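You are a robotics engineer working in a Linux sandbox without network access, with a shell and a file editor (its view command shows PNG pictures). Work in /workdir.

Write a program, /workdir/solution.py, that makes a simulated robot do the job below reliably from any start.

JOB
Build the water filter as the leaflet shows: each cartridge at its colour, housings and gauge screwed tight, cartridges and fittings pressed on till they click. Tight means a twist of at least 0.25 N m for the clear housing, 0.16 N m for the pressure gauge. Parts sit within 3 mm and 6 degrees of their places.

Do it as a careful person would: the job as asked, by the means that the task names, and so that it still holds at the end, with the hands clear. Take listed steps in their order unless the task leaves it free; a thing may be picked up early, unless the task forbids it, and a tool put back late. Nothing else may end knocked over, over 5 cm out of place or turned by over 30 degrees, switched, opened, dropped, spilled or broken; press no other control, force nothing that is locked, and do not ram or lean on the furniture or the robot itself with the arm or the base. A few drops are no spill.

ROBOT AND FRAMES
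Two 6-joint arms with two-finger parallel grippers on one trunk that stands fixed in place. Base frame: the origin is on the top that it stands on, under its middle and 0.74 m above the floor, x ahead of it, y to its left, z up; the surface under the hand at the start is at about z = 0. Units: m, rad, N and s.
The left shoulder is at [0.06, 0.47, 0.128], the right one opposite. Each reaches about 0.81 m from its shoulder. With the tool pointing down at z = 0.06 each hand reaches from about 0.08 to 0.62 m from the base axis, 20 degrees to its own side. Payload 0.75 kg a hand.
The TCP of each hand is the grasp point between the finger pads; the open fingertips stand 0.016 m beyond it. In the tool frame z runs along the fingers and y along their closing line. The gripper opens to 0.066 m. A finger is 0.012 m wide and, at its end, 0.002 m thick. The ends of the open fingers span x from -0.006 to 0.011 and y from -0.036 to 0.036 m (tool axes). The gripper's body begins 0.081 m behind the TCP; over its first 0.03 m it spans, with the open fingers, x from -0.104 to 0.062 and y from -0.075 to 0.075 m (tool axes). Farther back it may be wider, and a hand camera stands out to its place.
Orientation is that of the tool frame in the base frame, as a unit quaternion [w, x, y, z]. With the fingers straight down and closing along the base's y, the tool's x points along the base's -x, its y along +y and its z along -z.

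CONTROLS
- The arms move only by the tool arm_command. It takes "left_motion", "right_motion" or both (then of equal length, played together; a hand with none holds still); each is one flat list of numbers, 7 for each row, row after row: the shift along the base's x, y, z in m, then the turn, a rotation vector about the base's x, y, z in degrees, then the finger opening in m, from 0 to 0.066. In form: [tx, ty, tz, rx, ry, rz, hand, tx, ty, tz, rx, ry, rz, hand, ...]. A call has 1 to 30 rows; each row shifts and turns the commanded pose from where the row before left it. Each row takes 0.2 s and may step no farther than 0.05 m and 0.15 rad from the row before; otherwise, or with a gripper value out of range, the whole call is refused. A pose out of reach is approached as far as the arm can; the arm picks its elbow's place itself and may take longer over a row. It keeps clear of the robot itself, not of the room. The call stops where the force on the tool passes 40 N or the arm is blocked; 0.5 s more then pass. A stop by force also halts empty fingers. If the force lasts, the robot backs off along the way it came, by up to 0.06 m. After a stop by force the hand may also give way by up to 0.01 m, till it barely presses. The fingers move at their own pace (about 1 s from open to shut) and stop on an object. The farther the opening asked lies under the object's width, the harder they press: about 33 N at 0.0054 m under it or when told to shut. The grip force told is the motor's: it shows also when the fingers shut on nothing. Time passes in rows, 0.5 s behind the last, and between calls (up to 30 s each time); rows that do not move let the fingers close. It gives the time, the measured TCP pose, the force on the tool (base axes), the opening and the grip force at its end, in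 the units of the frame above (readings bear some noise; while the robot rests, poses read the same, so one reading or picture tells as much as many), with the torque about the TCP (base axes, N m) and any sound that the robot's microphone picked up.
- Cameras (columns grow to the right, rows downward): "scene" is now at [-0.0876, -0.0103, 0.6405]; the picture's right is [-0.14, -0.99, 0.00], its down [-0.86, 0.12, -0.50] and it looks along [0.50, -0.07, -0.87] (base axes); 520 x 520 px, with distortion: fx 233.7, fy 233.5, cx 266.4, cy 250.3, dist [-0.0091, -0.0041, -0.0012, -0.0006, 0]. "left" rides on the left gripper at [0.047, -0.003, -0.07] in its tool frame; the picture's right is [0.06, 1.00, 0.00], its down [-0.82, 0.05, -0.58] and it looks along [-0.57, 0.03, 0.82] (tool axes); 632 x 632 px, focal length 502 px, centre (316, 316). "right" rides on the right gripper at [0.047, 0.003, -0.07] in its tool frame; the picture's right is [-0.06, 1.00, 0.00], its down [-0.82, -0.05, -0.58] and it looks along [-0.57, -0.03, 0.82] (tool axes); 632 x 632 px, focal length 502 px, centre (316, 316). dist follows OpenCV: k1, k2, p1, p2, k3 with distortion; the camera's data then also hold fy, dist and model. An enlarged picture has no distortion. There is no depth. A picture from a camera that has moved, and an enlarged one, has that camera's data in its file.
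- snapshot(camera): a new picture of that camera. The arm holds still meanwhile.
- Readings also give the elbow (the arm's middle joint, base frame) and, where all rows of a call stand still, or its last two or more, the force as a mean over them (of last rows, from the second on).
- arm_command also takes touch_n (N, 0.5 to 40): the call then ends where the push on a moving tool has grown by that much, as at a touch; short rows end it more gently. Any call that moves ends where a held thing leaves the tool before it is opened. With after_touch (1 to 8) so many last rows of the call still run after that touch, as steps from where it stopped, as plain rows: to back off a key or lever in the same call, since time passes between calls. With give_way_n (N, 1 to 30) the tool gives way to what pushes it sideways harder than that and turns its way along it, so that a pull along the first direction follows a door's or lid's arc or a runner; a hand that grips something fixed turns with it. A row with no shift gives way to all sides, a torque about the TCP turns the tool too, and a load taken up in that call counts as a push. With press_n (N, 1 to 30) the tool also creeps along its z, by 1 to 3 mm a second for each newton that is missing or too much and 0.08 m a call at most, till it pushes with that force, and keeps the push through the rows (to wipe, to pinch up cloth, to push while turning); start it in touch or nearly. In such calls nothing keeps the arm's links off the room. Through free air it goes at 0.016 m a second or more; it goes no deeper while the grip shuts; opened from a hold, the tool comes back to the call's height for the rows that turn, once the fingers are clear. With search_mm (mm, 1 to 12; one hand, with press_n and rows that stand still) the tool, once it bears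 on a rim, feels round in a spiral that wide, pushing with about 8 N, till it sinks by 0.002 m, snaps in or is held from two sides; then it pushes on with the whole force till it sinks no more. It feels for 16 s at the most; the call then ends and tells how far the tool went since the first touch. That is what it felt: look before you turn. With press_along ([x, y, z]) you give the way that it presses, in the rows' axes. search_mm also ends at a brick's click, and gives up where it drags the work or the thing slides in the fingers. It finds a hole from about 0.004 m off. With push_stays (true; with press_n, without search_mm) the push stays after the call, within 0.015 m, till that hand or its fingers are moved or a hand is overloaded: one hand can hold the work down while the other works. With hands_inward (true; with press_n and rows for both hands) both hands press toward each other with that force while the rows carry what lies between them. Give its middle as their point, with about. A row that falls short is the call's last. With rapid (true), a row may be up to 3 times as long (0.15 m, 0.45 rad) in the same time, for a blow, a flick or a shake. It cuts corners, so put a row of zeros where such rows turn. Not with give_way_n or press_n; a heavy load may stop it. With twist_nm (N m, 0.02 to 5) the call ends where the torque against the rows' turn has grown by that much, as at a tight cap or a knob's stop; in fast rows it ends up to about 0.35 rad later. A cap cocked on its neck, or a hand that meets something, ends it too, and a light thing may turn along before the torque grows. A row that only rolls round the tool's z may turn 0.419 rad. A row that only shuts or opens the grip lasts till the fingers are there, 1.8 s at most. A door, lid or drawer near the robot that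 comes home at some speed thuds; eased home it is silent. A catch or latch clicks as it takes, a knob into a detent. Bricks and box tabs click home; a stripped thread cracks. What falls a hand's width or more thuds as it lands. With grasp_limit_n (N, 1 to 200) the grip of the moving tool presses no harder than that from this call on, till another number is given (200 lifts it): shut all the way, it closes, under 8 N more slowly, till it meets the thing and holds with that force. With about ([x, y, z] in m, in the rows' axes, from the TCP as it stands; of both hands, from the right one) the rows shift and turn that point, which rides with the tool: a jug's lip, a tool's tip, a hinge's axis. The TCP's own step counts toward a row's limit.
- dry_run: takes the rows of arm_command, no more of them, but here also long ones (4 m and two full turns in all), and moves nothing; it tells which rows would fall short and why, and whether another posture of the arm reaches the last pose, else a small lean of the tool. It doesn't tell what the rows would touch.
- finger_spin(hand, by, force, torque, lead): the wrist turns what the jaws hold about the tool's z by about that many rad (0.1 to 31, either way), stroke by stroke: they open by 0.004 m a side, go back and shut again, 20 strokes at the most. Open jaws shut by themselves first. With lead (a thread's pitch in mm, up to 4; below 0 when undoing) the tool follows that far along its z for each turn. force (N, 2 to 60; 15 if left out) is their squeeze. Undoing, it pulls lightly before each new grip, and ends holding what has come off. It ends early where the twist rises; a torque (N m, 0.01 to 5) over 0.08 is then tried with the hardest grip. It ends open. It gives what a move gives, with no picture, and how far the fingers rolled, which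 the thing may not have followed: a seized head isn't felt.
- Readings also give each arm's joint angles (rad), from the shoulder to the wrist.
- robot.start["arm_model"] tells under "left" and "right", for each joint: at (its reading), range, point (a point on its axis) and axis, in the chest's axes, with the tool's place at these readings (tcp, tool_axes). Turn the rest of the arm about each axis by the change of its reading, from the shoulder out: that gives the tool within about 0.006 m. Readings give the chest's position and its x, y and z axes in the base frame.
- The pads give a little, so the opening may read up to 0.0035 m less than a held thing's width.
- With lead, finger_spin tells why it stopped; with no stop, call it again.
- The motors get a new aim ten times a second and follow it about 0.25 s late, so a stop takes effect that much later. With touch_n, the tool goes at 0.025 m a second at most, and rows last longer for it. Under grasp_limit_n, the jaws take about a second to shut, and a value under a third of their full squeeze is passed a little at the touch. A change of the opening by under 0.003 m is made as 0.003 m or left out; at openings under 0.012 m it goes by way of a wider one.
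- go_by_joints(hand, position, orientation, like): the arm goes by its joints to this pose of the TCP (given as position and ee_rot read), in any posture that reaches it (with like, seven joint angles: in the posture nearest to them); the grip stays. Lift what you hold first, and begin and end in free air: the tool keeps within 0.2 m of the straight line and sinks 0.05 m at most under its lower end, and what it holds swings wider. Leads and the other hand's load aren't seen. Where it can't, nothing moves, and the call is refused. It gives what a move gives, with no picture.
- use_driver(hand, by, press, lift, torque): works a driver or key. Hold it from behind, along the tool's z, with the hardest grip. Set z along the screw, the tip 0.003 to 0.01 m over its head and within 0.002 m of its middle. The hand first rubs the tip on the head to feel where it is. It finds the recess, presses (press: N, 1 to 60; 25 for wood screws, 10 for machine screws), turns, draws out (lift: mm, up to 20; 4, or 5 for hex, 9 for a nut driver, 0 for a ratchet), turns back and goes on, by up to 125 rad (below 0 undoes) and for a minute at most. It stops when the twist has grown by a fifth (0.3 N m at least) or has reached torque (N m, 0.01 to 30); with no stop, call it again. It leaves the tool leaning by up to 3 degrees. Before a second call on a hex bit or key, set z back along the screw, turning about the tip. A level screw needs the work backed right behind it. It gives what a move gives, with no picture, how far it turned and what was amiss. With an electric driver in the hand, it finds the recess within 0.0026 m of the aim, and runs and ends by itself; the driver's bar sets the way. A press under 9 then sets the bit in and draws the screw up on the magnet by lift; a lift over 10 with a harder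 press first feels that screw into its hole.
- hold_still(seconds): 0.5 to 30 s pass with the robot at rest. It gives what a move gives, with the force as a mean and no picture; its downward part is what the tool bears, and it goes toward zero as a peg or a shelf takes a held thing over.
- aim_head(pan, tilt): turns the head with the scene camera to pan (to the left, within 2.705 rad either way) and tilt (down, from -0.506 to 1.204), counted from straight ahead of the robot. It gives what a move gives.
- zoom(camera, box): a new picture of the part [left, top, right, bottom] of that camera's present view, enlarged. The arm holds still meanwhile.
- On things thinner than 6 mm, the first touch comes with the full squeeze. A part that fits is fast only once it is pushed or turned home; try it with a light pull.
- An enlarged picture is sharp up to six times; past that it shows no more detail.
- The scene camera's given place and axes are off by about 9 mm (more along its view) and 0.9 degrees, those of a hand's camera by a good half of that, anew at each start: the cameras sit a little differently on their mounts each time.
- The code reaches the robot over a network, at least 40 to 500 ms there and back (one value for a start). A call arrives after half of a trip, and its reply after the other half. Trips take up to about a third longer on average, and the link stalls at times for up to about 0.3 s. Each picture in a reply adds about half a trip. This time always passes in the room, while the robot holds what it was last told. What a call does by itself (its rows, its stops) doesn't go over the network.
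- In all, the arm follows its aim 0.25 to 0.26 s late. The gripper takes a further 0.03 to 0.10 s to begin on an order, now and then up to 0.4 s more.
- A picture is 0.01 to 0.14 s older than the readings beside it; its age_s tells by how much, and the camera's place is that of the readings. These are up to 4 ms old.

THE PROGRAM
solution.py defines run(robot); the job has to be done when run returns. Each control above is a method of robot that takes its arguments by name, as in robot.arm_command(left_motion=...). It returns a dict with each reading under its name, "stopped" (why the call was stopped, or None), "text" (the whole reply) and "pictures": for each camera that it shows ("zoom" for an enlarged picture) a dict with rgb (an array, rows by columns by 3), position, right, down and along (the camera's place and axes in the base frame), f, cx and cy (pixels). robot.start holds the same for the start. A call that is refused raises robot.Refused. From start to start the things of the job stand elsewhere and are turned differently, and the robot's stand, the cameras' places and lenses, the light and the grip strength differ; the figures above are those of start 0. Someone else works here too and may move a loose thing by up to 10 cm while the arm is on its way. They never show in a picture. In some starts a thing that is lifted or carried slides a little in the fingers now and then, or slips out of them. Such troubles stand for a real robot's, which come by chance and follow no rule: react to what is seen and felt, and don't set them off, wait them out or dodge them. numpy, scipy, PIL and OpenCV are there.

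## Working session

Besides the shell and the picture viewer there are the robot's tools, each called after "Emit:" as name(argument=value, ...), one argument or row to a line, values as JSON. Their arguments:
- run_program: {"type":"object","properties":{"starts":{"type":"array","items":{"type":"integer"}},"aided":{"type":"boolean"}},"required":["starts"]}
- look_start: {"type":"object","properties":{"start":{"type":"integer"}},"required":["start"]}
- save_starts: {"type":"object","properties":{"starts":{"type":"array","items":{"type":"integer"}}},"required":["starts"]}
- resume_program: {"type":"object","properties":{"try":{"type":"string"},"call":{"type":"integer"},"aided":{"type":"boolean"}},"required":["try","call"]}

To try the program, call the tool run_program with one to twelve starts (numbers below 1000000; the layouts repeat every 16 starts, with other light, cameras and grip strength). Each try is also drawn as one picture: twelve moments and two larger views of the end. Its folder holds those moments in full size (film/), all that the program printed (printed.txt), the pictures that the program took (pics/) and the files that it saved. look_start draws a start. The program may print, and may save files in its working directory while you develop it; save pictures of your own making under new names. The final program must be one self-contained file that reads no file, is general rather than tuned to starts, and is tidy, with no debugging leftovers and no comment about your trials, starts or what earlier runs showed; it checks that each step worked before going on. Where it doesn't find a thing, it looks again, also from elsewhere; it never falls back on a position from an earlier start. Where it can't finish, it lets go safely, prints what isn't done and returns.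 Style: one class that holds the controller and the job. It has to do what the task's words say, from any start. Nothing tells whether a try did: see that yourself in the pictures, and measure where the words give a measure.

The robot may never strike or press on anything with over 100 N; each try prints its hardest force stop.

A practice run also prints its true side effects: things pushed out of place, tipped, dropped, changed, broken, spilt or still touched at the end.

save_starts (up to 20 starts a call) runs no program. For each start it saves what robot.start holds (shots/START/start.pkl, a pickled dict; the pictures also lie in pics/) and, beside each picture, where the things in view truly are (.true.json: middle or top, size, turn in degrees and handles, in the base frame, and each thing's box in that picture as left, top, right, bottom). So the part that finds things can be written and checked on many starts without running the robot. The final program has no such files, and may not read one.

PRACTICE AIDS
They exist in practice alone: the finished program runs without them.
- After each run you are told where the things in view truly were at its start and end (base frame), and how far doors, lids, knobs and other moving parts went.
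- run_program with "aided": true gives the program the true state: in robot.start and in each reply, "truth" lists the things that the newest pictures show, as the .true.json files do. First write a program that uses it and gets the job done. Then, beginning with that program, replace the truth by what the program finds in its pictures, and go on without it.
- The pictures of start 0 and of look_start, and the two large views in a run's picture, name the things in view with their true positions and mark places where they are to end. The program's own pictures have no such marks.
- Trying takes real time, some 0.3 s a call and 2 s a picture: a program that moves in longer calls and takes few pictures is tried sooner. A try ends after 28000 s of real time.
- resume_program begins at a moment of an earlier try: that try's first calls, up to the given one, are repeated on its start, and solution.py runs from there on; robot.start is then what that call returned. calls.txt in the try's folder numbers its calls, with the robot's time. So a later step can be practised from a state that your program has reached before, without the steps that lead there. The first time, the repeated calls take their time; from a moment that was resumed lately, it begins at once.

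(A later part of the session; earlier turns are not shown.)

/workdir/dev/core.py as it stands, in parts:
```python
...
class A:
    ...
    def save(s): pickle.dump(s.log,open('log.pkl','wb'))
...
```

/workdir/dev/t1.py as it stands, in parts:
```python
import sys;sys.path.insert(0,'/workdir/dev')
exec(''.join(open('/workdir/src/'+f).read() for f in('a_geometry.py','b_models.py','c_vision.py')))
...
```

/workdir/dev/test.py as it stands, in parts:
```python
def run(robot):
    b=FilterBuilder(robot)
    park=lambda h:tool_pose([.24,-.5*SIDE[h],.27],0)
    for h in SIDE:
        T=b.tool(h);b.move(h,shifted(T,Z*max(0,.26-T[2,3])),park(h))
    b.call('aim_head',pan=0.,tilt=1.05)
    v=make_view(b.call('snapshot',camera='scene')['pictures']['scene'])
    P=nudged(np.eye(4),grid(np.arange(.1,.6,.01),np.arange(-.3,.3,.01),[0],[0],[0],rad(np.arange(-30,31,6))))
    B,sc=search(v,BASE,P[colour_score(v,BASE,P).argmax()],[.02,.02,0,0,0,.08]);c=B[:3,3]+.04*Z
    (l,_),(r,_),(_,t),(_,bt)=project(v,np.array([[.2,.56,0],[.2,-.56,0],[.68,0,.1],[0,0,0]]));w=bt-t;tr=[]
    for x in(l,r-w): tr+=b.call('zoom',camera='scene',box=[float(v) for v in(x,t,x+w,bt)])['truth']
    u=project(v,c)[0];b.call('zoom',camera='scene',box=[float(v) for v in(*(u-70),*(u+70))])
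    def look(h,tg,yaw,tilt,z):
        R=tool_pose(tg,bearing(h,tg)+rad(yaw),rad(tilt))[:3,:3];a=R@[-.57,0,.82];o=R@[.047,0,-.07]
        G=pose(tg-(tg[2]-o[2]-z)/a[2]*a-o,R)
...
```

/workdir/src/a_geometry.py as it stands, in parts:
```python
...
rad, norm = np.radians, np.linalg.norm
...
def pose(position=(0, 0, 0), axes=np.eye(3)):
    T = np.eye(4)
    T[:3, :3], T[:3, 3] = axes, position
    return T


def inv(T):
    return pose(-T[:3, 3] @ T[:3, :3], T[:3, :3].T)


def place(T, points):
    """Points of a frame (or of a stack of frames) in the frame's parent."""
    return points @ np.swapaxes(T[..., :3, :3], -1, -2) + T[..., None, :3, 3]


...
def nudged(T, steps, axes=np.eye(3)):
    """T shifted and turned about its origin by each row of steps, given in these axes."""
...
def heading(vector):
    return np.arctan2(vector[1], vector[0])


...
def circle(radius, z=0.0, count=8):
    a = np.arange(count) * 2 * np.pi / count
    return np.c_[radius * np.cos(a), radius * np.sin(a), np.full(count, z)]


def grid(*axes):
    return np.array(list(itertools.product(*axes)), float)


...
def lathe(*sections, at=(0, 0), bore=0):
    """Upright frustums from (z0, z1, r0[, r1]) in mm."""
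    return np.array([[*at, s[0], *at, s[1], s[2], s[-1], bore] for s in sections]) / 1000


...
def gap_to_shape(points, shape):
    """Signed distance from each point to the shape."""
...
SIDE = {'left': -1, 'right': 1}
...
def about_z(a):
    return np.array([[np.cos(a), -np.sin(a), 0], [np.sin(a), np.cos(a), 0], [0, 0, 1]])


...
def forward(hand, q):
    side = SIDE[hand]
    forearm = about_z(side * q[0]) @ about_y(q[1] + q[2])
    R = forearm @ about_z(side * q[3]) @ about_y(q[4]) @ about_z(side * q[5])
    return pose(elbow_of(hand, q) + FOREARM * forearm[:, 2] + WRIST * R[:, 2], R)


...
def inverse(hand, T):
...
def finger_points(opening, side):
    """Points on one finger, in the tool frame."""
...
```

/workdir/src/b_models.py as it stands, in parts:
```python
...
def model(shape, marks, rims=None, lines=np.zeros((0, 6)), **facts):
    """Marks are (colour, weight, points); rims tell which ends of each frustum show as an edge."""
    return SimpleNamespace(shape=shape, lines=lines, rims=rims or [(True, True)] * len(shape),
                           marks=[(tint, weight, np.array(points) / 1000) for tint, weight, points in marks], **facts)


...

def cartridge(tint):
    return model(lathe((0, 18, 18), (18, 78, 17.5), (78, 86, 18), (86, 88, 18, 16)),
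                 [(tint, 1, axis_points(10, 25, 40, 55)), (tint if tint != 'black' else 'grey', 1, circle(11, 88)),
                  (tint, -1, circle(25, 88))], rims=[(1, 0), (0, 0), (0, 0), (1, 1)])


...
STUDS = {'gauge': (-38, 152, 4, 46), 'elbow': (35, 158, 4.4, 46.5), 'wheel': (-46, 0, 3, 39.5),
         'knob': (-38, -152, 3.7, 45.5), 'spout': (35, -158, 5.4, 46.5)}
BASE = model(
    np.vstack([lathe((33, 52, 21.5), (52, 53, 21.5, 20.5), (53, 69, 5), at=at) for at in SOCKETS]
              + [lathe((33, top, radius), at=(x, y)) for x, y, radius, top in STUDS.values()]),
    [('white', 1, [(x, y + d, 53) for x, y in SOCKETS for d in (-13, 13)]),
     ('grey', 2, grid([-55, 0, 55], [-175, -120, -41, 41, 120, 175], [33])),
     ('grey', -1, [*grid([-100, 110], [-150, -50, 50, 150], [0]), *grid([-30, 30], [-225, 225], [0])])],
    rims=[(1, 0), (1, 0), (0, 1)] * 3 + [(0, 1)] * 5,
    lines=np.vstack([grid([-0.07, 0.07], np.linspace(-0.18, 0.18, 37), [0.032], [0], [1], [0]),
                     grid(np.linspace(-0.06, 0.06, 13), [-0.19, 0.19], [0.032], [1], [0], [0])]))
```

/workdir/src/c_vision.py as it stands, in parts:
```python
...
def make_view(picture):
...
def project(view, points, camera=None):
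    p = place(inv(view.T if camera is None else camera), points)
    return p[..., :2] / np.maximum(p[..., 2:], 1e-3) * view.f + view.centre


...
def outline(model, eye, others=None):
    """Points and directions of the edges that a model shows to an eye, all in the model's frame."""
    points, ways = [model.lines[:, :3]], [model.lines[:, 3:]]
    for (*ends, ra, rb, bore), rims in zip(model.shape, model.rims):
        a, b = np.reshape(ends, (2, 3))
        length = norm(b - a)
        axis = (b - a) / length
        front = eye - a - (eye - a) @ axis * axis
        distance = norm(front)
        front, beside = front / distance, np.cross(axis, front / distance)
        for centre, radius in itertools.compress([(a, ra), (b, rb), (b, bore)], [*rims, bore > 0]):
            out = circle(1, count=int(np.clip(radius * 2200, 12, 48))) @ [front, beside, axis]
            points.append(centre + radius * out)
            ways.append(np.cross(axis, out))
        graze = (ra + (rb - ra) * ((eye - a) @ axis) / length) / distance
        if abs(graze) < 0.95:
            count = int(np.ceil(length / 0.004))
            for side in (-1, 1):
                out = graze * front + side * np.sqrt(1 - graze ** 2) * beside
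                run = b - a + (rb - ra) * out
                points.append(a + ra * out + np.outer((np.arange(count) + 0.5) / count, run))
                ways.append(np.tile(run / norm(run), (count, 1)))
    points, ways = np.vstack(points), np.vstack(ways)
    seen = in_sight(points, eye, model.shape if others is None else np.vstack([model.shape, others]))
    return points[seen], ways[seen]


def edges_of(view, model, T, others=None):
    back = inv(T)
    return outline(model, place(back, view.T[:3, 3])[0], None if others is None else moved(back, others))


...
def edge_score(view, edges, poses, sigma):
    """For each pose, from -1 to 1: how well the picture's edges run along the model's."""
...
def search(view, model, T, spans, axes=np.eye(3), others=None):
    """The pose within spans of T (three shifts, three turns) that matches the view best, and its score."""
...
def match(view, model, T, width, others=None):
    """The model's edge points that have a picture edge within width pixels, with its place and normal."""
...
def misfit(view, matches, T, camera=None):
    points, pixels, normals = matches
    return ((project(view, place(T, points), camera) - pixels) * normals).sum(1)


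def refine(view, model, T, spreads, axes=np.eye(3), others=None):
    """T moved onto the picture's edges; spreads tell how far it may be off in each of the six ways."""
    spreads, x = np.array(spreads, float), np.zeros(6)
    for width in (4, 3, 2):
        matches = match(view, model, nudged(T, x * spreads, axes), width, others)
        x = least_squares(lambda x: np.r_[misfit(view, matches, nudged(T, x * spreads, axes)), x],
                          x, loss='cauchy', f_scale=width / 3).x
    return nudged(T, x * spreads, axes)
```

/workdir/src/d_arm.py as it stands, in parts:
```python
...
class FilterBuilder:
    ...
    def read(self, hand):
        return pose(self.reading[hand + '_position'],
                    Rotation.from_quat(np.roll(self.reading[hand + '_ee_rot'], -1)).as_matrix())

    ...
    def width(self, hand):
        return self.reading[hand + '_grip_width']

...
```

Emit:
run_program(
  starts=[24,26,29,30,38],
  aided=true,
)

```text
start 24: the program ran to its end; ended at 139 s after 94 calls; force stops 0; side effects: none; picture: runs/017_start24/film.png
truly, at the start (base frame, m): red seal ring middle [0.489, 0.043, 0.015], turned -89.0 degrees; red seal ring middle [0.491, -0.029, 0.015], turned -89.0 degrees; red seal ring middle [0.493, -0.101, 0.015], turned -89.0 degrees; white cartridge middle [0.295, 0.228, 0.044], turned -104.0 degrees; clear housing middle [0.171, -0.351, 0.064], turned -7.0 degrees; black cartridge middle [0.147, 0.099, 0.044], turned 134.0 degrees; clear housing middle [0.309, -0.286, 0.064], turned -81.0 degrees; green cartridge middle [0.372, 0.279, 0.044], turned -161.0 degrees; clear housing middle [0.396, -0.286, 0.064], turned -94.0 degrees; inlet elbow middle [0.231, 0.198, 0.018],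 turned 12.0 degrees; blue knob middle [0.252, -0.125, 0.014], turned 103.0 degrees; swan neck spout middle [0.329, -0.421, 0.07], turned -170.0 degrees; yellow month wheel middle [0.48, 0.451, 0.007], turned -94.0 degrees; pressure gauge middle [0.413, 0.352, 0.017], turned 85.0 degrees; filter base middle [0.365, 0.0, 0.035], turned -90.0 degrees; ring rest middle [0.491, -0.029, 0.006], turned -89.0 degrees
truly, at the end (base frame, m): red seal ring middle [0.489, 0.043, 0.015], turned -89.0 degrees; red seal ring middle [0.491, -0.029, 0.015], turned -89.0 degrees; red seal ring middle [0.493, -0.101, 0.015], turned -89.0 degrees; white cartridge middle [0.295, 0.228, 0.044], turned -104.0 degrees; clear housing middle [0.171, -0.351, 0.064], turned -7.0 degrees; black cartridge middle [0.147, 0.099, 0.044], turned 134.0 degrees; clear housing middle [0.309, -0.286, 0.064], turned -81.0 degrees; green cartridge middle [0.372, 0.279, 0.044], turned -161.0 degrees; clear housing middle [0.396, -0.286, 0.064], turned -94.0 degrees; inlet elbow middle [0.231, 0.198, 0.018], turned 12.0 degrees; blue knob middle [0.252, -0.125, 0.014], turned 103.0 degrees; swan neck spout middle [0.329, -0.421, 0.07], turned -170.0 degrees; yellow month wheel middle [0.48, 0.451, 0.007], turned -94.0 degrees; pressure gauge middle [0.413, 0.352, 0.017], turned 85.0 degrees; foot gasket middle [0.265, -0.56, 0.014], turned -90.0 degrees; slip ring middle [0.265, -0.63, 0.016], turned -90.0 degrees
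cpu 1

start 26: the program ran to its end; ended at 148 s after 96 calls; force stops 0; side effects: none; picture: runs/017_start26/film.png
truly, at the start (base frame, m): red seal ring middle [0.449, 0.039, 0.015], turned -91.0 degrees; red seal ring middle [0.448, -0.033, 0.015], turned -91.0 degrees; red seal ring middle [0.447, -0.105, 0.015], turned -91.0 degrees; white cartridge middle [0.214, 0.275, 0.044], turned 139.0 degrees; clear housing middle [0.176, -0.162, 0.064], turned 84.0 degrees; black cartridge middle [0.077, 0.156, 0.044], turned 178.0 degrees; clear housing middle [0.246, -0.26, 0.064], turned -87.0 degrees; green cartridge middle [0.404, 0.271, 0.044], turned -146.0 degrees; clear housing middle [0.535, -0.191, 0.064], turned 59.0 degrees; inlet elbow middle [0.427, 0.19, 0.018], turned -95.0 degrees; blue knob middle [0.366, -0.294, 0.014], turned -75.0 degrees; swan neck spout middle [0.259, -0.398, 0.07], turned 123.0 degrees; yellow month wheel middle [0.142, 0.113, 0.007], turned 175.0 degrees; pressure gauge middle [0.379, 0.474, 0.017], turned 121.0 degrees; filter base middle [0.315, 0.0, 0.035], turned -90.0 degrees; ring rest middle [0.448, -0.033, 0.006], turned -91.0 degrees
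truly, at the end (base frame, m): red seal ring middle [0.449, 0.039, 0.015], turned -91.0 degrees; red seal ring middle [0.448, -0.033, 0.015], turned -91.0 degrees; red seal ring middle [0.447, -0.105, 0.015], turned -91.0 degrees; white cartridge middle [0.214, 0.275, 0.044], turned 139.0 degrees; clear housing middle [0.176, -0.162, 0.064], turned 84.0 degrees; black cartridge middle [0.077, 0.156, 0.044], turned 178.0 degrees; clear housing middle [0.246, -0.26, 0.064], turned -87.0 degrees; green cartridge middle [0.404, 0.271, 0.044], turned -146.0 degrees; clear housing middle [0.535, -0.191, 0.064], turned 59.0 degrees; inlet elbow middle [0.427, 0.19, 0.018], turned -95.0 degrees; blue knob middle [0.366, -0.294, 0.014], turned -75.0 degrees; swan neck spout middle [0.259, -0.398, 0.07], turned 123.0 degrees; yellow month wheel middle [0.142, 0.113, 0.007], turned 175.0 degrees; pressure gauge middle [0.379, 0.474, 0.017], turned 121.0 degrees; foot flange middle [0.305, -0.58, 0.006], turned -90.0 degrees; foot gasket middle [0.215, -0.56, 0.014], turned -90.0 degrees
Traceback (most recent call last):
  File "solution.py", line 558, in run
    try: _run(rec)
         ~~~~^^^^^
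  File "solution.py", line 534, in run
    r=look(h,p,yaw,tilt,.19)
  File "solution.py", line 524, in look
    b.move(h,G);b.wait(h,2);return b.call('snapshot',camera=h)
    ~~~~~~^^^^^
  File "solution.py", line 492, in move
    raise Setback(f'the {hand} arm stopped: {stopped}')
<run_path>.Setback: the right arm stopped: out of reach

cpu 2

start 29: the program ran to its end; ended at 96 s after 74 calls; force stops 0; side effects: none; picture: runs/017_start29/film.png
truly, at the start (base frame, m): red seal ring middle [0.534, -0.023, 0.015], turned -91.0 degrees; red seal ring middle [0.533, -0.095, 0.015], turned -91.0 degrees; red seal ring middle [0.533, -0.167, 0.015], turned -91.0 degrees; white cartridge middle [0.408, 0.244, 0.044], turned 131.0 degrees; clear housing middle [0.053, -0.312, 0.064], turned 51.0 degrees; black cartridge middle [0.199, 0.177, 0.044], turned -84.0 degrees; clear housing middle [0.313, -0.368, 0.064], turned 96.0 degrees; green cartridge middle [0.481, 0.064, 0.044], turned -64.0 degrees; clear housing middle [0.442, -0.326, 0.064], turned 118.0 degrees; inlet elbow middle [0.157, 0.1, 0.018], turned 145.0 degrees; swan neck spout middle [0.193, -0.317, 0.07], turned -158.0 degrees; yellow month wheel middle [0.21, 0.317, 0.007], turned -14.0 degrees; pressure gauge middle [0.475, 0.343, 0.017], turned -119.0 degrees; filter base middle [0.365, -0.05, 0.035], turned -90.0 degrees; ring rest middle [0.533, -0.095, 0.006], turned -91.0 degrees; leaflet middle [0.629, 0.27, 0.133], turned -90.0 degrees
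truly, at the end (base frame, m): red seal ring middle [0.534, -0.023, 0.015], turned -91.0 degrees; red seal ring middle [0.533, -0.095, 0.015], turned -91.0 degrees; red seal ring middle [0.533, -0.167, 0.015], turned -91.0 degrees; white cartridge middle [0.408, 0.244, 0.044], turned 131.0 degrees; clear housing middle [0.053, -0.312, 0.064], turned 51.0 degrees; black cartridge middle [0.199, 0.177, 0.044], turned -84.0 degrees; clear housing middle [0.313, -0.368, 0.064], turned 96.0 degrees; green cartridge middle [0.481, 0.064, 0.044], turned -64.0 degrees; clear housing middle [0.442, -0.326, 0.064], turned 118.0 degrees; inlet elbow middle [0.157, 0.1, 0.018], turned 145.0 degrees; swan neck spout middle [0.193, -0.317, 0.07], turned -158.0 degrees; yellow month wheel middle [0.21, 0.317, 0.007], turned -14.0 degrees; pressure gauge middle [0.475, 0.343, 0.017], turned -119.0 degrees; filter base middle [0.365, -0.05, 0.035], turned -90.0 degrees; ring rest middle [0.533, -0.095, 0.006], turned -91.0 degrees; foot gasket middle [0.265, -0.61, 0.014], turned -90.0 degrees
Traceback (most recent call last):
  File "solution.py", line 558, in run
    try: _run(rec)
         ~~~~^^^^^
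  File "solution.py", line 538, in run
    b.move(h,shifted(b.tool(h),.03*Z),park(h))
    ~~~~~~^^^^^^^^^^^^^^^^^^^^^^^^^^^^^^^^^^^^
  File "solution.py", line 492, in move
    raise Setback(f'the {hand} arm stopped: {stopped}')
<run_path>.Setback: the right arm stopped: out of reach

cpu 1

start 30: the program ran to its end; ended at 170 s after 99 calls; force stops 0; side effects: none; picture: runs/017_start30/film.png
truly, at the start (base frame, m): red seal ring middle [0.444, 0.057, 0.015], turned -91.0 degrees; red seal ring middle [0.443, -0.015, 0.015], turned -91.0 degrees; red seal ring middle [0.441, -0.087, 0.015], turned -91.0 degrees; white cartridge middle [0.318, 0.282, 0.044], turned -96.0 degrees; clear housing middle [0.167, -0.204, 0.064], turned -90.0 degrees; black cartridge middle [0.244, 0.251, 0.044], turned -84.0 degrees; clear housing middle [0.347, -0.286, 0.064], turned -145.0 degrees; green cartridge middle [0.432, 0.179, 0.044], turned 41.0 degrees; clear housing middle [0.543, -0.156, 0.064], turned 155.0 degrees; inlet elbow middle [0.128, 0.298, 0.018], turned 92.0 degrees; blue knob middle [0.529, -0.302, 0.014], turned -111.0 degrees; swan neck spout middle [0.429, -0.417, 0.07], turned -33.0 degrees; yellow month wheel middle [0.257, 0.396, 0.007], turned -46.0 degrees; pressure gauge middle [0.404, 0.336, 0.017], turned 57.0 degrees; scrap tray middle [0.405, -0.64, 0.011], turned -90.0 degrees; foot flange middle [0.305, -0.58, 0.006], turned -90.0 degrees
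truly, at the end (base frame, m): red seal ring middle [0.444, 0.057, 0.015], turned -91.0 degrees; red seal ring middle [0.443, -0.015, 0.015], turned -91.0 degrees; red seal ring middle [0.441, -0.087, 0.015], turned -91.0 degrees; white cartridge middle [0.318, 0.282, 0.044], turned -96.0 degrees; clear housing middle [0.167, -0.204, 0.064], turned -90.0 degrees; black cartridge middle [0.244, 0.251, 0.044], turned -84.0 degrees; clear housing middle [0.347, -0.286, 0.064], turned -145.0 degrees; green cartridge middle [0.432, 0.179, 0.044], turned 41.0 degrees; clear housing middle [0.543, -0.156, 0.064], turned 155.0 degrees; inlet elbow middle [0.128, 0.298, 0.018], turned 92.0 degrees; blue knob middle [0.529, -0.302, 0.014], turned -111.0 degrees; swan neck spout middle [0.429, -0.417, 0.07], turned -33.0 degrees; yellow month wheel middle [0.257, 0.396, 0.007], turned -46.0 degrees; pressure gauge middle [0.404, 0.336, 0.017], turned 57.0 degrees; foot gasket middle [0.215, -0.56, 0.014], turned -90.0 degrees; foot flange middle [0.305, -0.58, 0.006], turned -90.0 degrees
cpu 2

start 38: the program ran to its end; ended at 155 s after 88 calls; force stops 0; side effects: none; picture: runs/017_start38/film.png
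truly, at the start (base frame, m): red seal ring middle [0.431, 0.017, 0.015], turned -105.0 degrees; red seal ring middle [0.412, -0.053, 0.015], turned -105.0 degrees; red seal ring middle [0.394, -0.123, 0.015], turned -105.0 degrees; white cartridge middle [0.299, 0.266, 0.044], turned -119.0 degrees; clear housing middle [0.039, -0.102, 0.064], turned -45.0 degrees; black cartridge middle [0.089, 0.335, 0.044], turned 94.0 degrees; clear housing middle [0.176, -0.282, 0.064], turned -113.0 degrees; green cartridge middle [0.393, 0.15, 0.044], turned -103.0 degrees; clear housing middle [0.371, -0.254, 0.064], turned 32.0 degrees; inlet elbow middle [0.087, 0.207, 0.018], turned 96.0 degrees; blue knob middle [0.212, -0.464, 0.014], turned -13.0 degrees; swan neck spout middle [0.485, -0.295, 0.07], turned -150.0 degrees; yellow month wheel middle [0.185, 0.424, 0.007], turned -115.0 degrees; pressure gauge middle [0.314, 0.341, 0.017], turned -64.0 degrees; filter base middle [0.265, 0.0, 0.035], turned -90.0 degrees; ring rest middle [0.412, -0.053, 0.006], turned -105.0 degrees
truly, at the end (base frame, m): red seal ring middle [0.431, 0.017, 0.015], turned -105.0 degrees; red seal ring middle [0.412, -0.053, 0.015], turned -105.0 degrees; red seal ring middle [0.394, -0.123, 0.015], turned -105.0 degrees; white cartridge middle [0.299, 0.266, 0.044], turned -119.0 degrees; clear housing middle [0.039, -0.102, 0.064], turned -45.0 degrees; black cartridge middle [0.089, 0.335, 0.044], turned 94.0 degrees; clear housing middle [0.176, -0.282, 0.064], turned -113.0 degrees; green cartridge middle [0.393, 0.15, 0.044], turned -103.0 degrees; clear housing middle [0.371, -0.254, 0.064], turned 32.0 degrees; inlet elbow middle [0.087, 0.207, 0.018], turned 96.0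 degrees; blue knob middle [0.212, -0.464, 0.014], turned -13.0 degrees; swan neck spout middle [0.485, -0.295, 0.07], turned -150.0 degrees; yellow month wheel middle [0.185, 0.424, 0.007], turned -115.0 degrees; pressure gauge middle [0.314, 0.341, 0.017], turned -64.0 degrees; foot flange middle [0.255, -0.58, 0.006], turned -90.0 degrees; scrap tray middle [0.355, -0.64, 0.011], turned -90.0 degrees
Traceback (most recent call last):
  File "solution.py", line 558, in run
    try: _run(rec)
         ~~~~^^^^^
  File "solution.py", line 534, in run
    r=look(h,p,yaw,tilt,.19)
  File "solution.py", line 524, in look
    b.move(h,G);b.wait(h,2);return b.call('snapshot',camera=h)
    ~~~~~~^^^^^
  File "solution.py", line 492, in move
    raise Setback(f'the {hand} arm stopped: {stopped}')
<run_path>.Setback: the right arm stopped: out of reach

cpu 1
```

```bash
cd /workdir; cat > dev/lib.py <<'E'
import sys,glob,pickle,time,re;sys.path.insert(0,'/workdir/dev')
exec(''.join(open(f).read() for f in sorted(glob.glob('/workdir/src/*.py'))))
from PIL import Image
np.set_printoptions(precision=4,suppress=True,linewidth=170)
def unpack(r):
    if isinstance(r,str): return r
    d=dict(r);d['pictures']={c:dict(p,rgb=cv2.imdecode(p['rgb'],1)) for c,p in r['pictures'].items()};return d
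def load(run): return pickle.load(open(glob.glob(f'/workdir/runs/{run}/log.pkl')[0],'rb'))
def readpose(d,h): return pose(d[h+'_position'],Rotation.from_quat(np.roll(d[h+'_ee_rot'],-1)).as_matrix())
def shots(run):
    st={};out=[]
    for i,(name,kw,r) in enumerate(load(run)):
        if isinstance(r,str): continue
        st.update(r)
        if name in('snapshot','zoom'):
            p=list(unpack(r)['pictures'].values())[0];h=kw['camera']
            out.append(SimpleNamespace(i=i,name=name,h=h,pic=p,truth=r.get('truth'),st=dict(st),read=readpose(st,h) if h in SIDE else None))
    return out
def dots(im,px,col=(255,0,255),k=1,r=1):
    for u in px: cv2.circle(im,tuple(((u+.5)*k).clip(-9999,9999).astype(int).tolist()),r,col,-1)
def draw(im,view,m,T,col=(255,0,255),others=None,k=1,r=1): dots(im,project(view,place(T,edges_of(view,m,T,others)[0])),col,k,r)
def sheet(ims,cols,size,f='/workdir/dev/a.png'):
    ims=[cv2.resize(i,(size,size),interpolation=cv2.INTER_AREA) for i in ims];ims+=[ims[0]*0]*(-len(ims)%cols)
    Image.fromarray(np.vstack([np.hstack(ims[i:i+cols]) for i in range(0,len(ims),cols)])).save(f)
def label(im,t): cv2.putText(im,t,(4,22),0,.75,(255,255,0),2);return im
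E
cat > dev/t2.py <<'E'
from lib import *
for s in(26,29,38):
    name,kw,r=load(f'017_start{s}')[-1]
    print([l for l in r['text'].split('\n') if 'reach' in l],r['right_position'],r['right_joint angles'],len(kw['right_motion'])//7)
S=[s for s in shots('017_start24') if s.h!='scene'];print([(s.i,s.name[0],s.h[0]) for s in S])
sheet([s.pic['rgb'] for s in S if s.name=='snapshot'],7,220)
E
python3 dev/t2.py
```

```text
['right hand out of reach, approached as far as the arm can: row 25 (row 25: joint 6 at its end (1 is at the shoulder); short by 0.001 m and 0.052 rad)'] [0.3388, -0.37, 0.1894] [0.37, -0.187, 0.0, 1.906, -0.038, 1.438, 3.058] 27
['right hand out of reach, approached as far as the arm can: row 1 (row 1: joint 6 at its end (1 is at the shoulder); short by 0.012 m and 0.017 rad)'] [0.2491, -0.249, 0.2163] [0.892, -0.22, 0.0, 1.852, -0.04, 1.517, -3.061] 30
['right hand out of reach, approached as far as the arm can: row 11 (row 11: joint 6 at its end (1 is at the shoulder); short by 0.002 m and 0.105 rad)'] [0.3292, -0.4538, 0.1865] [0.08, -0.288, 0.0, 2.014, -0.03, 1.408, 3.058] 30
[(10, 's', 'l'), (13, 's', 'l'), (16, 's', 'l'), (19, 's', 'l'), (22, 's', 'l'), (25, 's', 'l'), (28, 's', 'l'), (31, 's', 'l'), (34, 's', 'l'), (35, 'z', 'l'), (38, 's', 'l'), (39, 'z', 'l'), (42, 's', 'l'), (43, 'z', 'l'), (46, 's', 'l'), (47, 'z', 'l'), (50, 's', 'l'), (51, 'z', 'l'), (54, 's', 'l'), (55, 'z', 'l'), (59, 's', 'r'), (62, 's', 'r'), (65, 's', 'r'), (68, 's', 'r'), (71, 's', 'r'), (74, 's', 'r'), (77, 's', 'r'), (80, 's', 'r'), (84, 's', 'r'), (85, 'z', 'r'), (88, 's', 'r'), (89, 'z', 'r'), (92, 's', 'r'), (93, 'z', 'r')]
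```

View /workdir/dev/a.png

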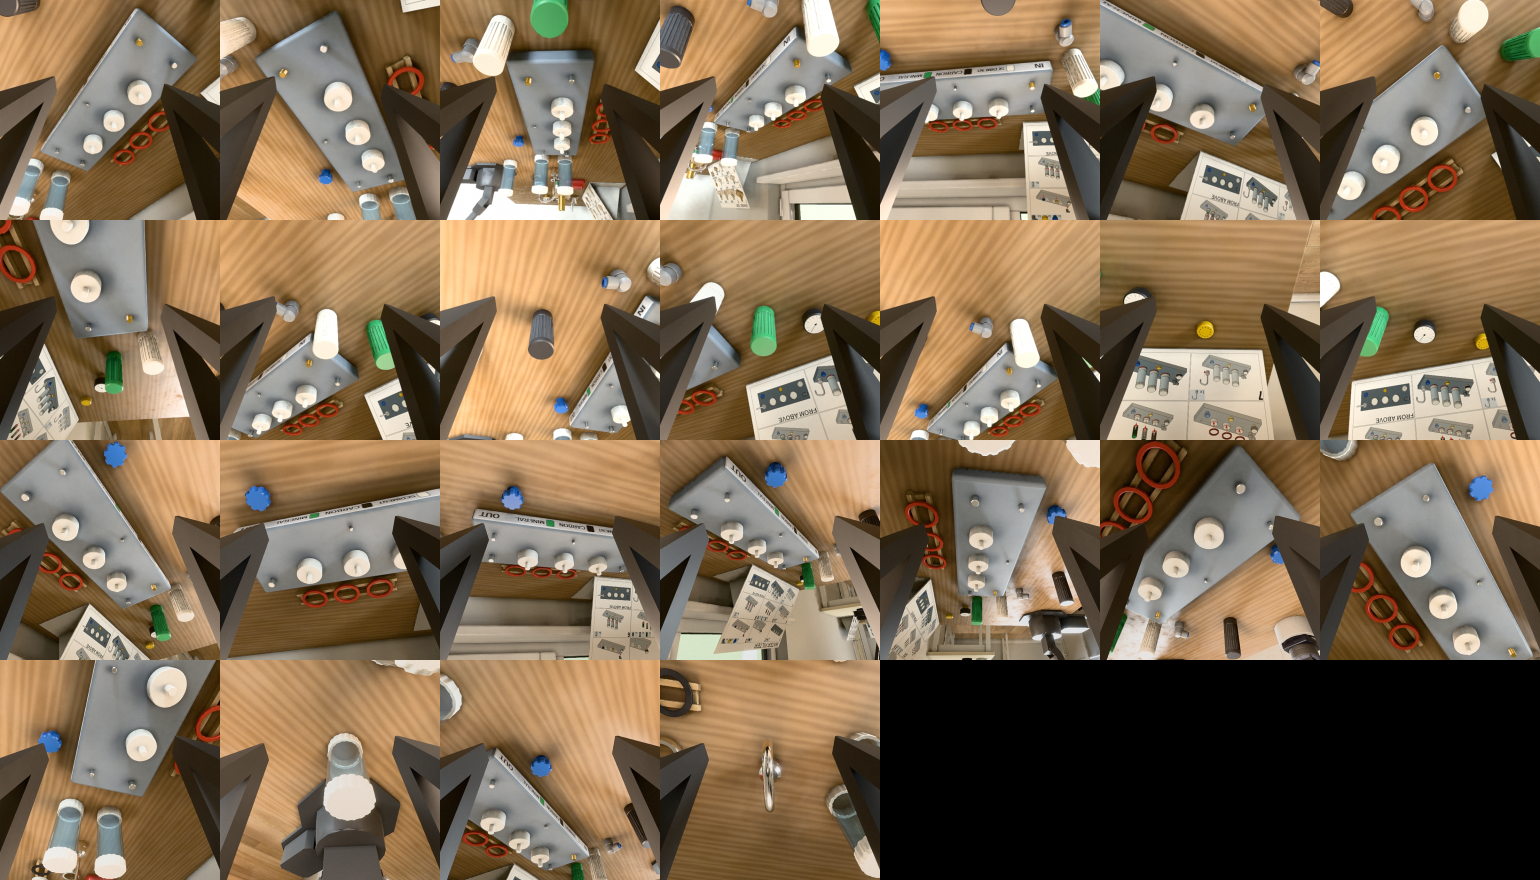

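```bash
cd /workdir; python3 - <<'E'
s=open('src/c_vision.py').read()
s=s.replace('''def refine(view, model, T, spreads, axes=np.eye(3), others=None):''','''def refine(view, model, T, spreads, axes=np.eye(3), others=None, widths=(4, 3, 2)):''').replace("for width in (4, 3, 2):","for width in widths:")
open('src/c_vision.py','w').write(s)
E
cat > src/e_seeing.py <<'E'

    # ------------------------------------------------------------ seeing

    def camera_pose(self, view, offsets, mount):
        """Where a hand's camera truly was, given the joints' offsets and the error of its mount."""
        return forward(view.hand, view.joints + offsets) @ nudged(view.mount, mount)

    def hand_view(self, hand, picture):
        arm, read = self.arms[hand], self.read(hand)
        view = make_view(picture)
        view.hand, view.joints, view.mount = hand, inverse(hand, read), inv(read) @ view.T
        for side in (-1, 1):
            points = finger_points(self.width(hand), side)
            pixels = project(view, points[points[:, 2] > -0.045], view.mount).clip(-3000, 3000)
            hull = cv2.convexHull(pixels.astype('i4'))
            cv2.fillConvexPoly(view.open, hull, 0)
            cv2.polylines(view.open, [hull], True, 0, int(view.f / 25))
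        view.T = self.camera_pose(view, arm.offsets, arm.mount)
        return view

    def register(self, view):
        """Where the base shows in a view whose camera is only roughly placed."""
        T, _ = search(view, BASE, self.base, [0.05, 0.05, 0, 0, 0, 0.1])
        T = refine(view, BASE, T, [0.02] * 3 + [0.05] * 3, widths=(14, 10, 6, 4, 2))
        return T, edge_score(view, edges_of(view, BASE, T), T, 1)

    def adjust(self, views):
        """Fits the joints' offsets, the camera mounts and the base's place to all matched views at once."""
        spreads = np.r_[np.tile([0.04] * 6 + [0.003] * 3 + [0.007] * 3, 2), 0.03, 0.03, 0.05]

        def unpack(x):
            x = x * spreads
            base = nudged(self.base, [x[24], x[25], 0, 0, 0, x[26]])
            return dict(zip(SIDE, x[:24].reshape(2, 2, 6))), base

        def residuals(x):
            errors, base = unpack(x)
            return np.concatenate([x * 2] + [misfit(v, v.matches, base, self.camera_pose(v, *errors[v.hand]))
                                             for v in views])

        start = np.r_[np.ravel([(arm.offsets, arm.mount) for arm in self.arms.values()]), 0, 0, 0] / spreads
        for scale in (20, 1):
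            start = least_squares(residuals, start, loss='soft_l1', f_scale=scale).x
        errors, self.base = unpack(start)
        for hand, arm in self.arms.items():
            arm.offsets, arm.mount = errors[hand]
        for view in views:
            view.T = self.camera_pose(view, *errors[view.hand])
E
cat > dev/t3.py <<'E'
from lib import *
def fake(run):
    st=unpack(load(run)[0][2]);return FilterBuilder(SimpleNamespace(start=st))
def calib(run,base,verbose=False):
    b=fake(run);b.base=pose([base[0]+.012,base[1]-.01,0],about_z(.02));V=[]
    S=shots(run)
    for k,s in enumerate(S):
        if s.h=='scene' or s.name=='zoom' or (k+1<len(S) and S[k+1].name=='zoom'): continue
        b.reading=s.st;v=b.hand_view(s.h,s.pic);v.rgb=s.pic['rgb'];T,sc=b.register(v);v.sc=sc
        if verbose: print(s.h[0],round(sc,2),end='; ')
        if sc<.4: continue
        v.matches=match(v,BASE,T,2);V.append(v)
        if sum(w.hand==s.h for w in V)<3: b.adjust(V)
    b.adjust(V)
    for v in V: v.matches=match(v,BASE,b.base,2)
    b.adjust(V);return b,V
BS={24:(.365,0),26:(.315,0),29:(.365,-.05),30:(.315,0),38:(.265,0)}
if __name__=='__main__':
  out={}
  for s,base in BS.items():
    t=time.time();b,V=calib(f'017_start{s}',base,1);print('\n',s,'base err',(b.base[:2,3]-base)*1000,np.degrees(heading(b.base[:3,0])).round(2),'t',round(time.time()-t))
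    for h,a in b.arms.items(): print('  ',np.degrees(a.offsets).round(2),(a.mount[:3]*1000).round(1),np.degrees(a.mount[3:]).round(2),[round(float(np.median(abs(misfit(v,v.matches,b.base)))),2) for v in V if v.hand==h])
    out[s]=(b.base,{h:(a.offsets,a.mount) for h,a in b.arms.items()})
    if s==24:
        ims=[]
        for v in V[:1]+V[4:6]+V[8:9]: im=cv2.resize(v.rgb*(v.open[...,None]+1.)/2,None,fx=2,fy=2).astype('u1');draw(im,v,BASE,b.base,k=2,r=2);ims.append(im)
        sheet(ims,2,800)
  pickle.dump(out,open('/workdir/dev/cal17.pkl','wb'))
E
python3 dev/t3.py
```

```text
l 0.68; l 0.71; l 0.64; l 0.64; l 0.7; l 0.7; l 0.76; l 0.72; r 0.7; r 0.75; r 0.66; r 0.68; r 0.68; r 0.73; r 0.74; r 0.71; 
 24 base err [2.1769 3.5992] 0.42 t 11
   [-0.21  0.02  0.05 -1.23  0.87 -0.72] [  8.3   0.4 -11.6] [ 0.18 -0.35  0.01] [0.5, 0.64, 0.52, 0.42, 0.55, 0.51, 0.59, 0.67]
   [ 0.11 -0.23  0.08  1.14 -1.43 -1.87] [-0.3  0.5  6.1] [ 0.24 -0.28 -0.02] [0.56, 0.45, 0.4, 0.43, 0.55, 0.37, 0.49, 0.37]
l 0.77; l 0.77; l 0.72; l 0.71; l 0.81; l 0.83; l 0.84; l 0.82; r 0.73; r 0.77; r 0.64; r 0.71; r 0.74; r 0.81; r 0.66; r 0.8; 
 26 base err [-3.2699  3.5711] 1.04 t 10
   [-1.49  0.21  0.12  0.44  3.89 -2.58] [0.5 1.8 0.2] [0.5  0.15 0.01] [0.35, 0.42, 0.6, 0.93, 0.64, 0.55, 0.58, 0.44]
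   [-0.33 -0.03 -0.03  2.73 -0.62 -2.8 ] [ 4.6 -3.7 -6.1] [-0.11  0.04  0.  ] [0.5, 0.87, 0.47, 0.49, 0.53, 0.61, 0.68, 0.65]
l 0.75; l 0.7; l 0.71; l 0.76; r 0.78; r 0.79; r 0.72; r 0.71; r 0.73; r 0.84; r 0.77; 
 29 base err [9.3953 0.5967] -0.15 t 7
   [-1.21  0.1  -0.49  2.76 -1.47 -0.55] [2.4 6.1 3.9] [-0.52 -0.35 -0.  ] [0.55, 0.55, 0.45, 0.49]
   [-0.8   0.5  -0.6   1.65 -1.94 -3.49] [-6.5 -0.5  6.7] [0.41 0.79 0.04] [0.41, 0.39, 0.38, 0.59, 0.55, 0.47, 0.48]
l 0.75; l 0.74; l 0.71; l 0.72; l 0.79; l 0.79; l 0.76; l 0.81; r 0.71; r 0.74; r 0.68; r 0.68; r 0.7; r 0.79; r 0.74; r 0.71; 
 30 base err [-5.1186  0.4975] 0.05 t 11
   [-0.68  0.4  -0.28  1.13  2.09 -0.62] [ 3.1 -0.9  4.1] [-0.55 -0.61 -0.02] [0.4, 0.38, 0.63, 0.4, 0.25, 0.43, 0.39, 0.76]
   [-0.83  0.08 -0.05  1.61  1.85 -4.9 ] [ 0.8  0.9 -6.5] [-0.16  0.42 -0.05] [0.52, 0.51, 0.44, 0.49, 0.53, 0.59, 0.76, 0.57]
l 0.76; l 0.7; l 0.63; l 0.53; l 0.79; l 0.78; l 0.73; r 0.74; r 0.62; r 0.69; r 0.76; r 0.82; r 0.67; r 0.72; 
 38 base err [ 4.124  -2.5829] -0.28 t 10
   [ 0.61 -0.19  0.36 -0.81 -2.44 -2.11] [-10.5  -0.6  -3.8] [0.6  0.57 0.04] [0.44, 0.33, 0.55, 0.62, 0.41, 0.32, 0.45]
   [ 0.24 -0.09  0.28 -1.07 -1.3  -2.11] [-7.8  3.3  6.2] [-0.51 -0.68 -0.04] [0.61, 0.46, 0.61, 0.44, 0.63, 0.54, 0.57]
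```

View /workdir/dev/a.png

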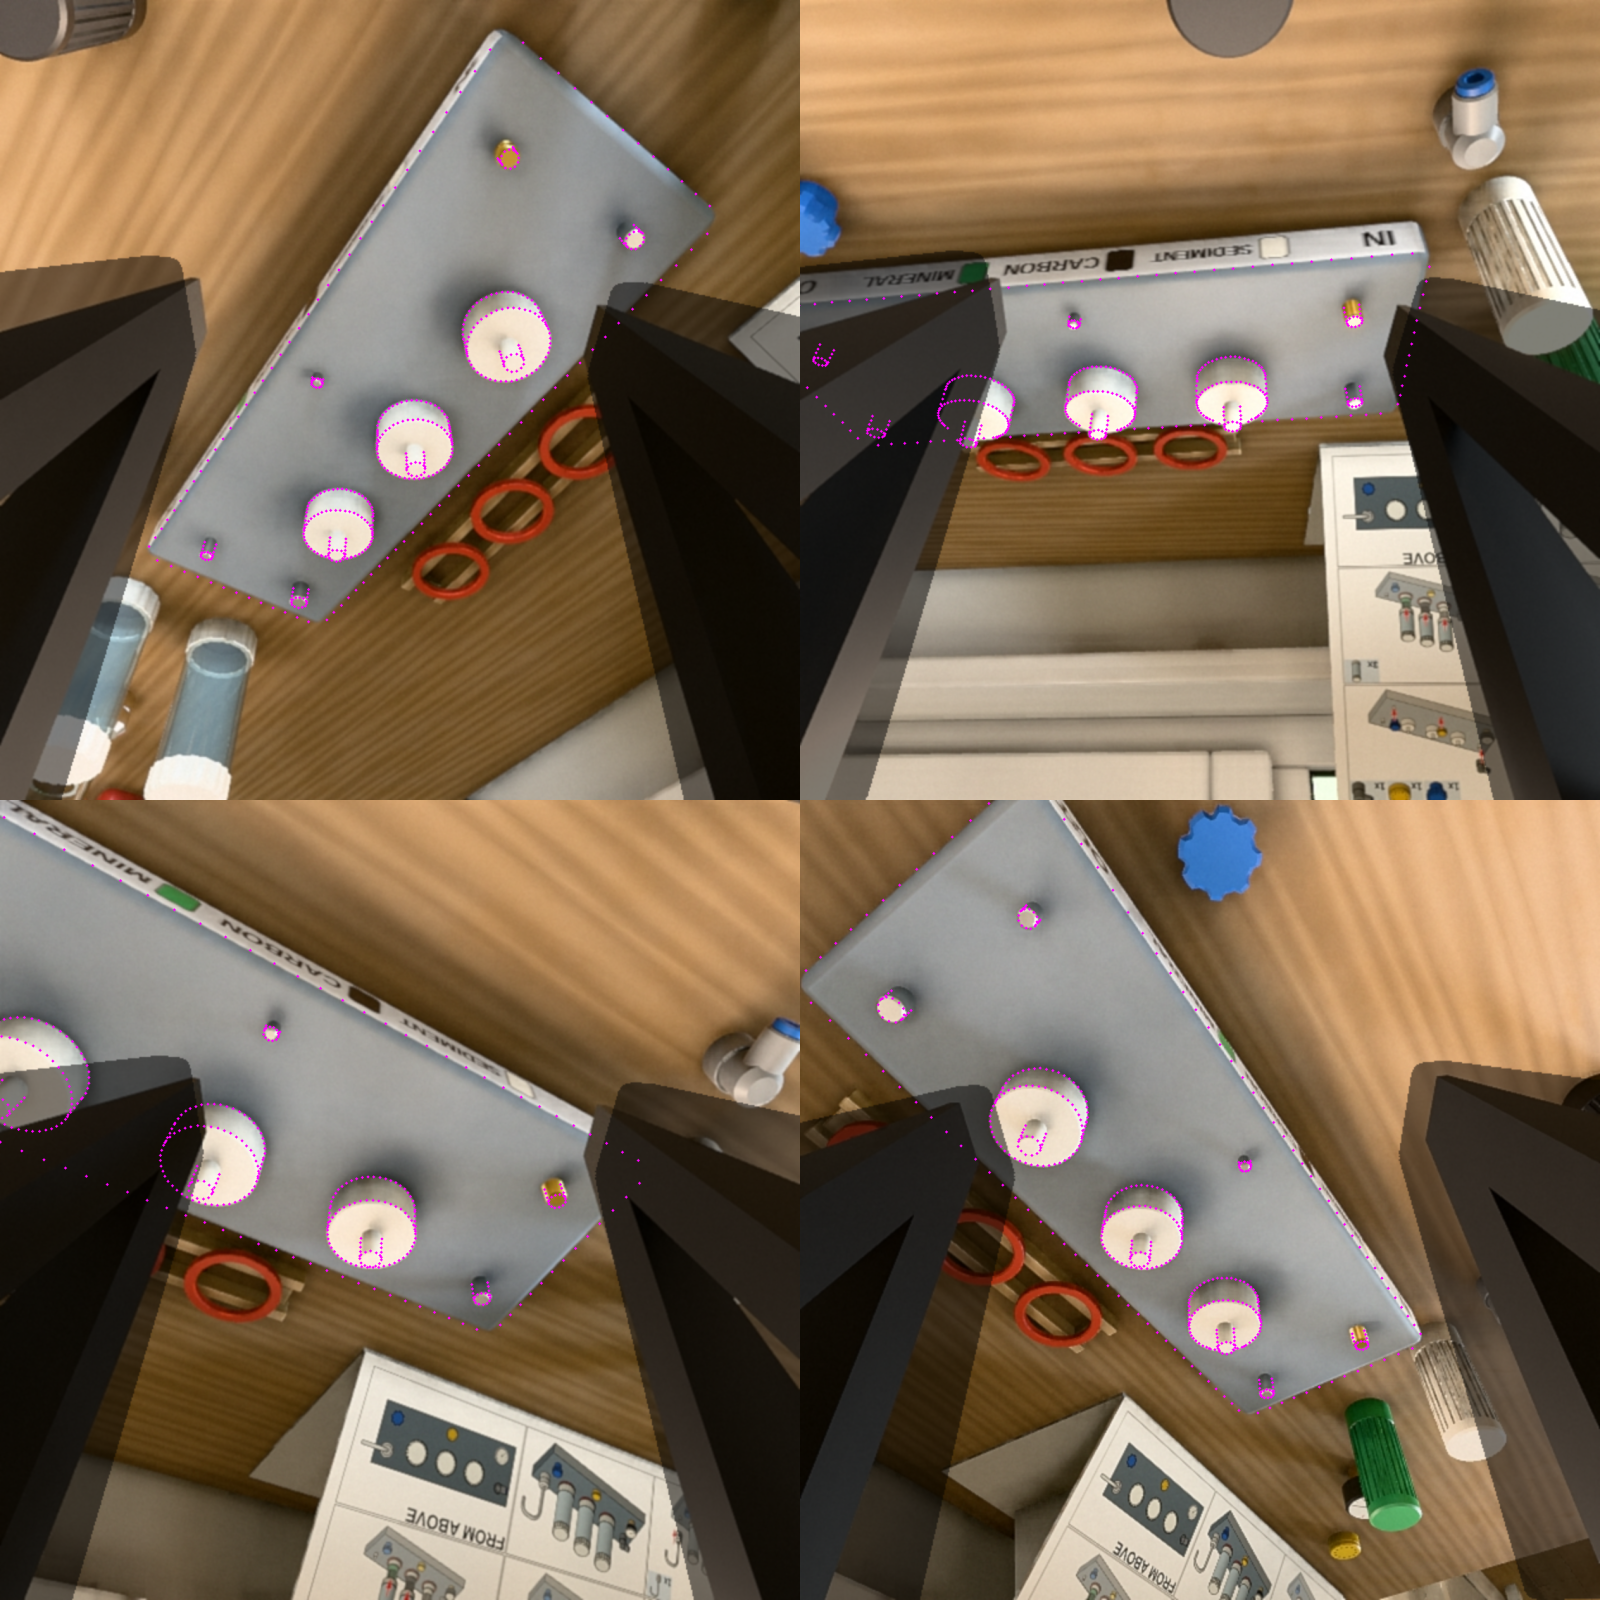

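```bash
cd /workdir; python3 - <<'E'
s=open('src/c_vision.py').read()
s=s.replace("""    points, ways = [model.lines[:, :3]], [model.lines[:, 3:]]
""","""    lines = model.lines[(np.cross(Z, model.lines[:, 3:]) * (eye - model.lines[:, :3])).sum(1) > 0]
    points, ways = [lines[:, :3]], [lines[:, 3:]]
""")
open('src/c_vision.py','w').write(s)
s=open('src/b_models.py').read()
s=s.replace('''def cartridge(tint):''','''def border(x, y, z, way):
    """Points and directions round a rectangle; an edge shows to an eye on the left of its direction."""
    corners = np.array([[x, y, z], [-x, y, z], [-x, -y, z], [x, -y, z]])[::way] / 1000
    return np.array([[*a + (b - a) * t, *(b - a) / norm(b - a)] for a, b in zip(corners, np.roll(corners, -1, 0))
                     for t in np.linspace(0, 1, int(norm(b - a) / 0.008))[1:-1]])


def cartridge(tint):''')
i=s.index("    lines=np.vstack([grid([-0.07")
s=s[:i]+"    lines=np.vstack([border(68, 188, 33, 1), border(69, 189, 1, -1)]))\n"
open('src/b_models.py','w').write(s)
s=open('src/e_seeing.py').read()
s=s.replace("[0.003] * 3 + [0.007] * 3","[0.005] * 3 + [0.008] * 3")
open('src/e_seeing.py','w').write(s)
E
cat >> dev/lib.py <<'E'
def attach(P,shape):
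    d=np.stack([abs(gap_to_shape(P,shape[j:j+1])) for j in range(len(shape))],1);j=d.argmin(1);s=shape[j]
    ax=s[:,3:6]-s[:,:3];t=((P-s[:,:3])*ax).sum(1)/(ax*ax).sum(1);u=P-s[:,:3]-t[:,None]*ax;r=norm(u,axis=1)
    return j,t,u/r[:,None],(s[:,8]>0)&(abs(r-s[:,8])<1e-4),d.min(1)<1e-4
def rebuild(at,shape):
    j,t,u,bore,on=at;s=shape[j];r=np.where(bore,s[:,8],s[:,6]+t*(s[:,7]-s[:,6]))
    return s[:,:3]+t[:,None]*(s[:,3:6]-s[:,:3])+r[:,None]*u
E
cat > dev/t4.py <<'E'
from t3 import *
import os
D=[]
for s,base in BS.items():
    b,V=calib(f'017_start{s}',base)
    for v in V:
        T=refine(v,BASE,b.base,[.005]*3+[.02]*3,widths=(3,2,2));v.matches=match(v,BASE,T,2);v.B=T
        D.append(SimpleNamespace(s=s,hand=v.hand,joints=v.joints,mount=v.mount,T=v.T,B=T,f=v.f,centre=v.centre,matches=v.matches,cal=(b.arms[v.hand].offsets,b.arms[v.hand].mount)))
pickle.dump(D,open('/workdir/dev/D17.pkl','wb'))
E
python3 dev/t4.py; cat > dev/t5.py <<'E'
from lib import *
D=pickle.load(open('/workdir/dev/D17.pkl','rb'))
G=dict(z0=33,z1=52,r=21.5,z2=53,r2=20.5,pz=69,pr=5,pr2=5,sy=82,tx=68,ty=188,tz=33,bx=69,by=189,bz=1,ox=0)
for k,v in STUDS.items(): G.update({k[:2]+n:a for n,a in zip('xyrz',v)})
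K=list(G);g0=np.array([G[k] for k in K],float)
def shape(g): return np.vstack([lathe((g['z0'],g['z1'],g['r']),(g['z1'],g['z2'],g['r'],g['r2']),(g['z2'],g['pz'],g['pr'],g['pr2']),at=(20,y*g['sy'])) for y in(1,0,-1)]+[lathe((g['z0'],g[k[:2]+'z'],g[k[:2]+'r']),at=(g[k[:2]+'x'],g[k[:2]+'y'])) for k in STUDS])
for d in D: d.at=attach(d.matches[0],BASE.shape)
def pts(d,g,S):
    P0=d.matches[0];P=rebuild(d.at,S);L=~d.at[4];top=P0[:,2]>.02
    P[L&top]=P0[L&top]*[g['tx']/68,g['ty']/188,g['tz']/33]+[g['ox']/1000,0,0];P[L&~top]=P0[L&~top]*[g['bx']/69,g['by']/189,g['bz']]+[g['ox']/1000,0,0];return P
sp=np.array([.003 if k in('sy','z0') else 2 for k in K])
def res(d,g,S,x): return misfit(d,(pts(d,g,S),*d.matches[1:]),nudged(d.B,x))
g=g0.copy();Xs=np.zeros((len(D),6))
for it in range(8):
    A=np.diag(1/sp**2);bb=-(g-g0)/sp**2;Gs=[dict(zip(K,g+1e-3*e)) for e in np.vstack([0*g,np.eye(len(g))])];Ss=[shape(a) for a in Gs];st=[];R=[]
    for d,x in zip(D,Xs):
        r=res(d,Gs[0],Ss[0],x);Jg=np.stack([(res(d,a,S,x)-r)/1e-3 for a,S in zip(Gs[1:],Ss[1:])],1);Jx=np.stack([(res(d,Gs[0],Ss[0],x+1e-6*e)-r)/1e-6 for e in np.eye(6)],1)
        w=1/(1+(r/.4)**2);H=np.linalg.inv(Jx.T@(w[:,None]*Jx));C=Jg.T@(w[:,None]*Jx)
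        A+=Jg.T@(w[:,None]*Jg)-C@H@C.T;bb-=Jg.T@(w*r)-C@H@Jx.T@(w*r);st.append((H,C,Jx.T@(w*r)));R.append(r)
    dg=np.linalg.solve(A,bb);g+=dg
    for x,(H,C,b) in zip(Xs,st): x-=H@(b+C.T@dg)
print(np.median(abs(np.concatenate(R))),{k:round(float(v),2) for k,v in zip(K,g)})
E
python3 dev/t5.py
```

```text
0.2531214082870726 {'z0': 33.0, 'z1': 51.85, 'r': 21.67, 'z2': 52.99, 'r2': 20.87, 'pz': 68.1, 'pr': 4.79, 'pr2': 5.1, 'sy': 82.0, 'tx': 69.1, 'ty': 189.05, 'tz': 30.53, 'bx': 69.36, 'by': 189.59, 'bz': 1.86, 'ox': 0.01, 'gax': -38.06, 'gay': 151.89, 'gar': 4.13, 'gaz': 44.79, 'elx': 35.01, 'ely': 157.97, 'elr': 4.68, 'elz': 45.43, 'whx': -46.0, 'why': -0.04, 'whr': 2.94, 'whz': 39.3, 'knx': -38.0, 'kny': -151.98, 'knr': 3.9, 'knz': 45.55, 'spx': 34.94, 'spy': -158.11, 'spr': 5.8, 'spz': 45.75}
```

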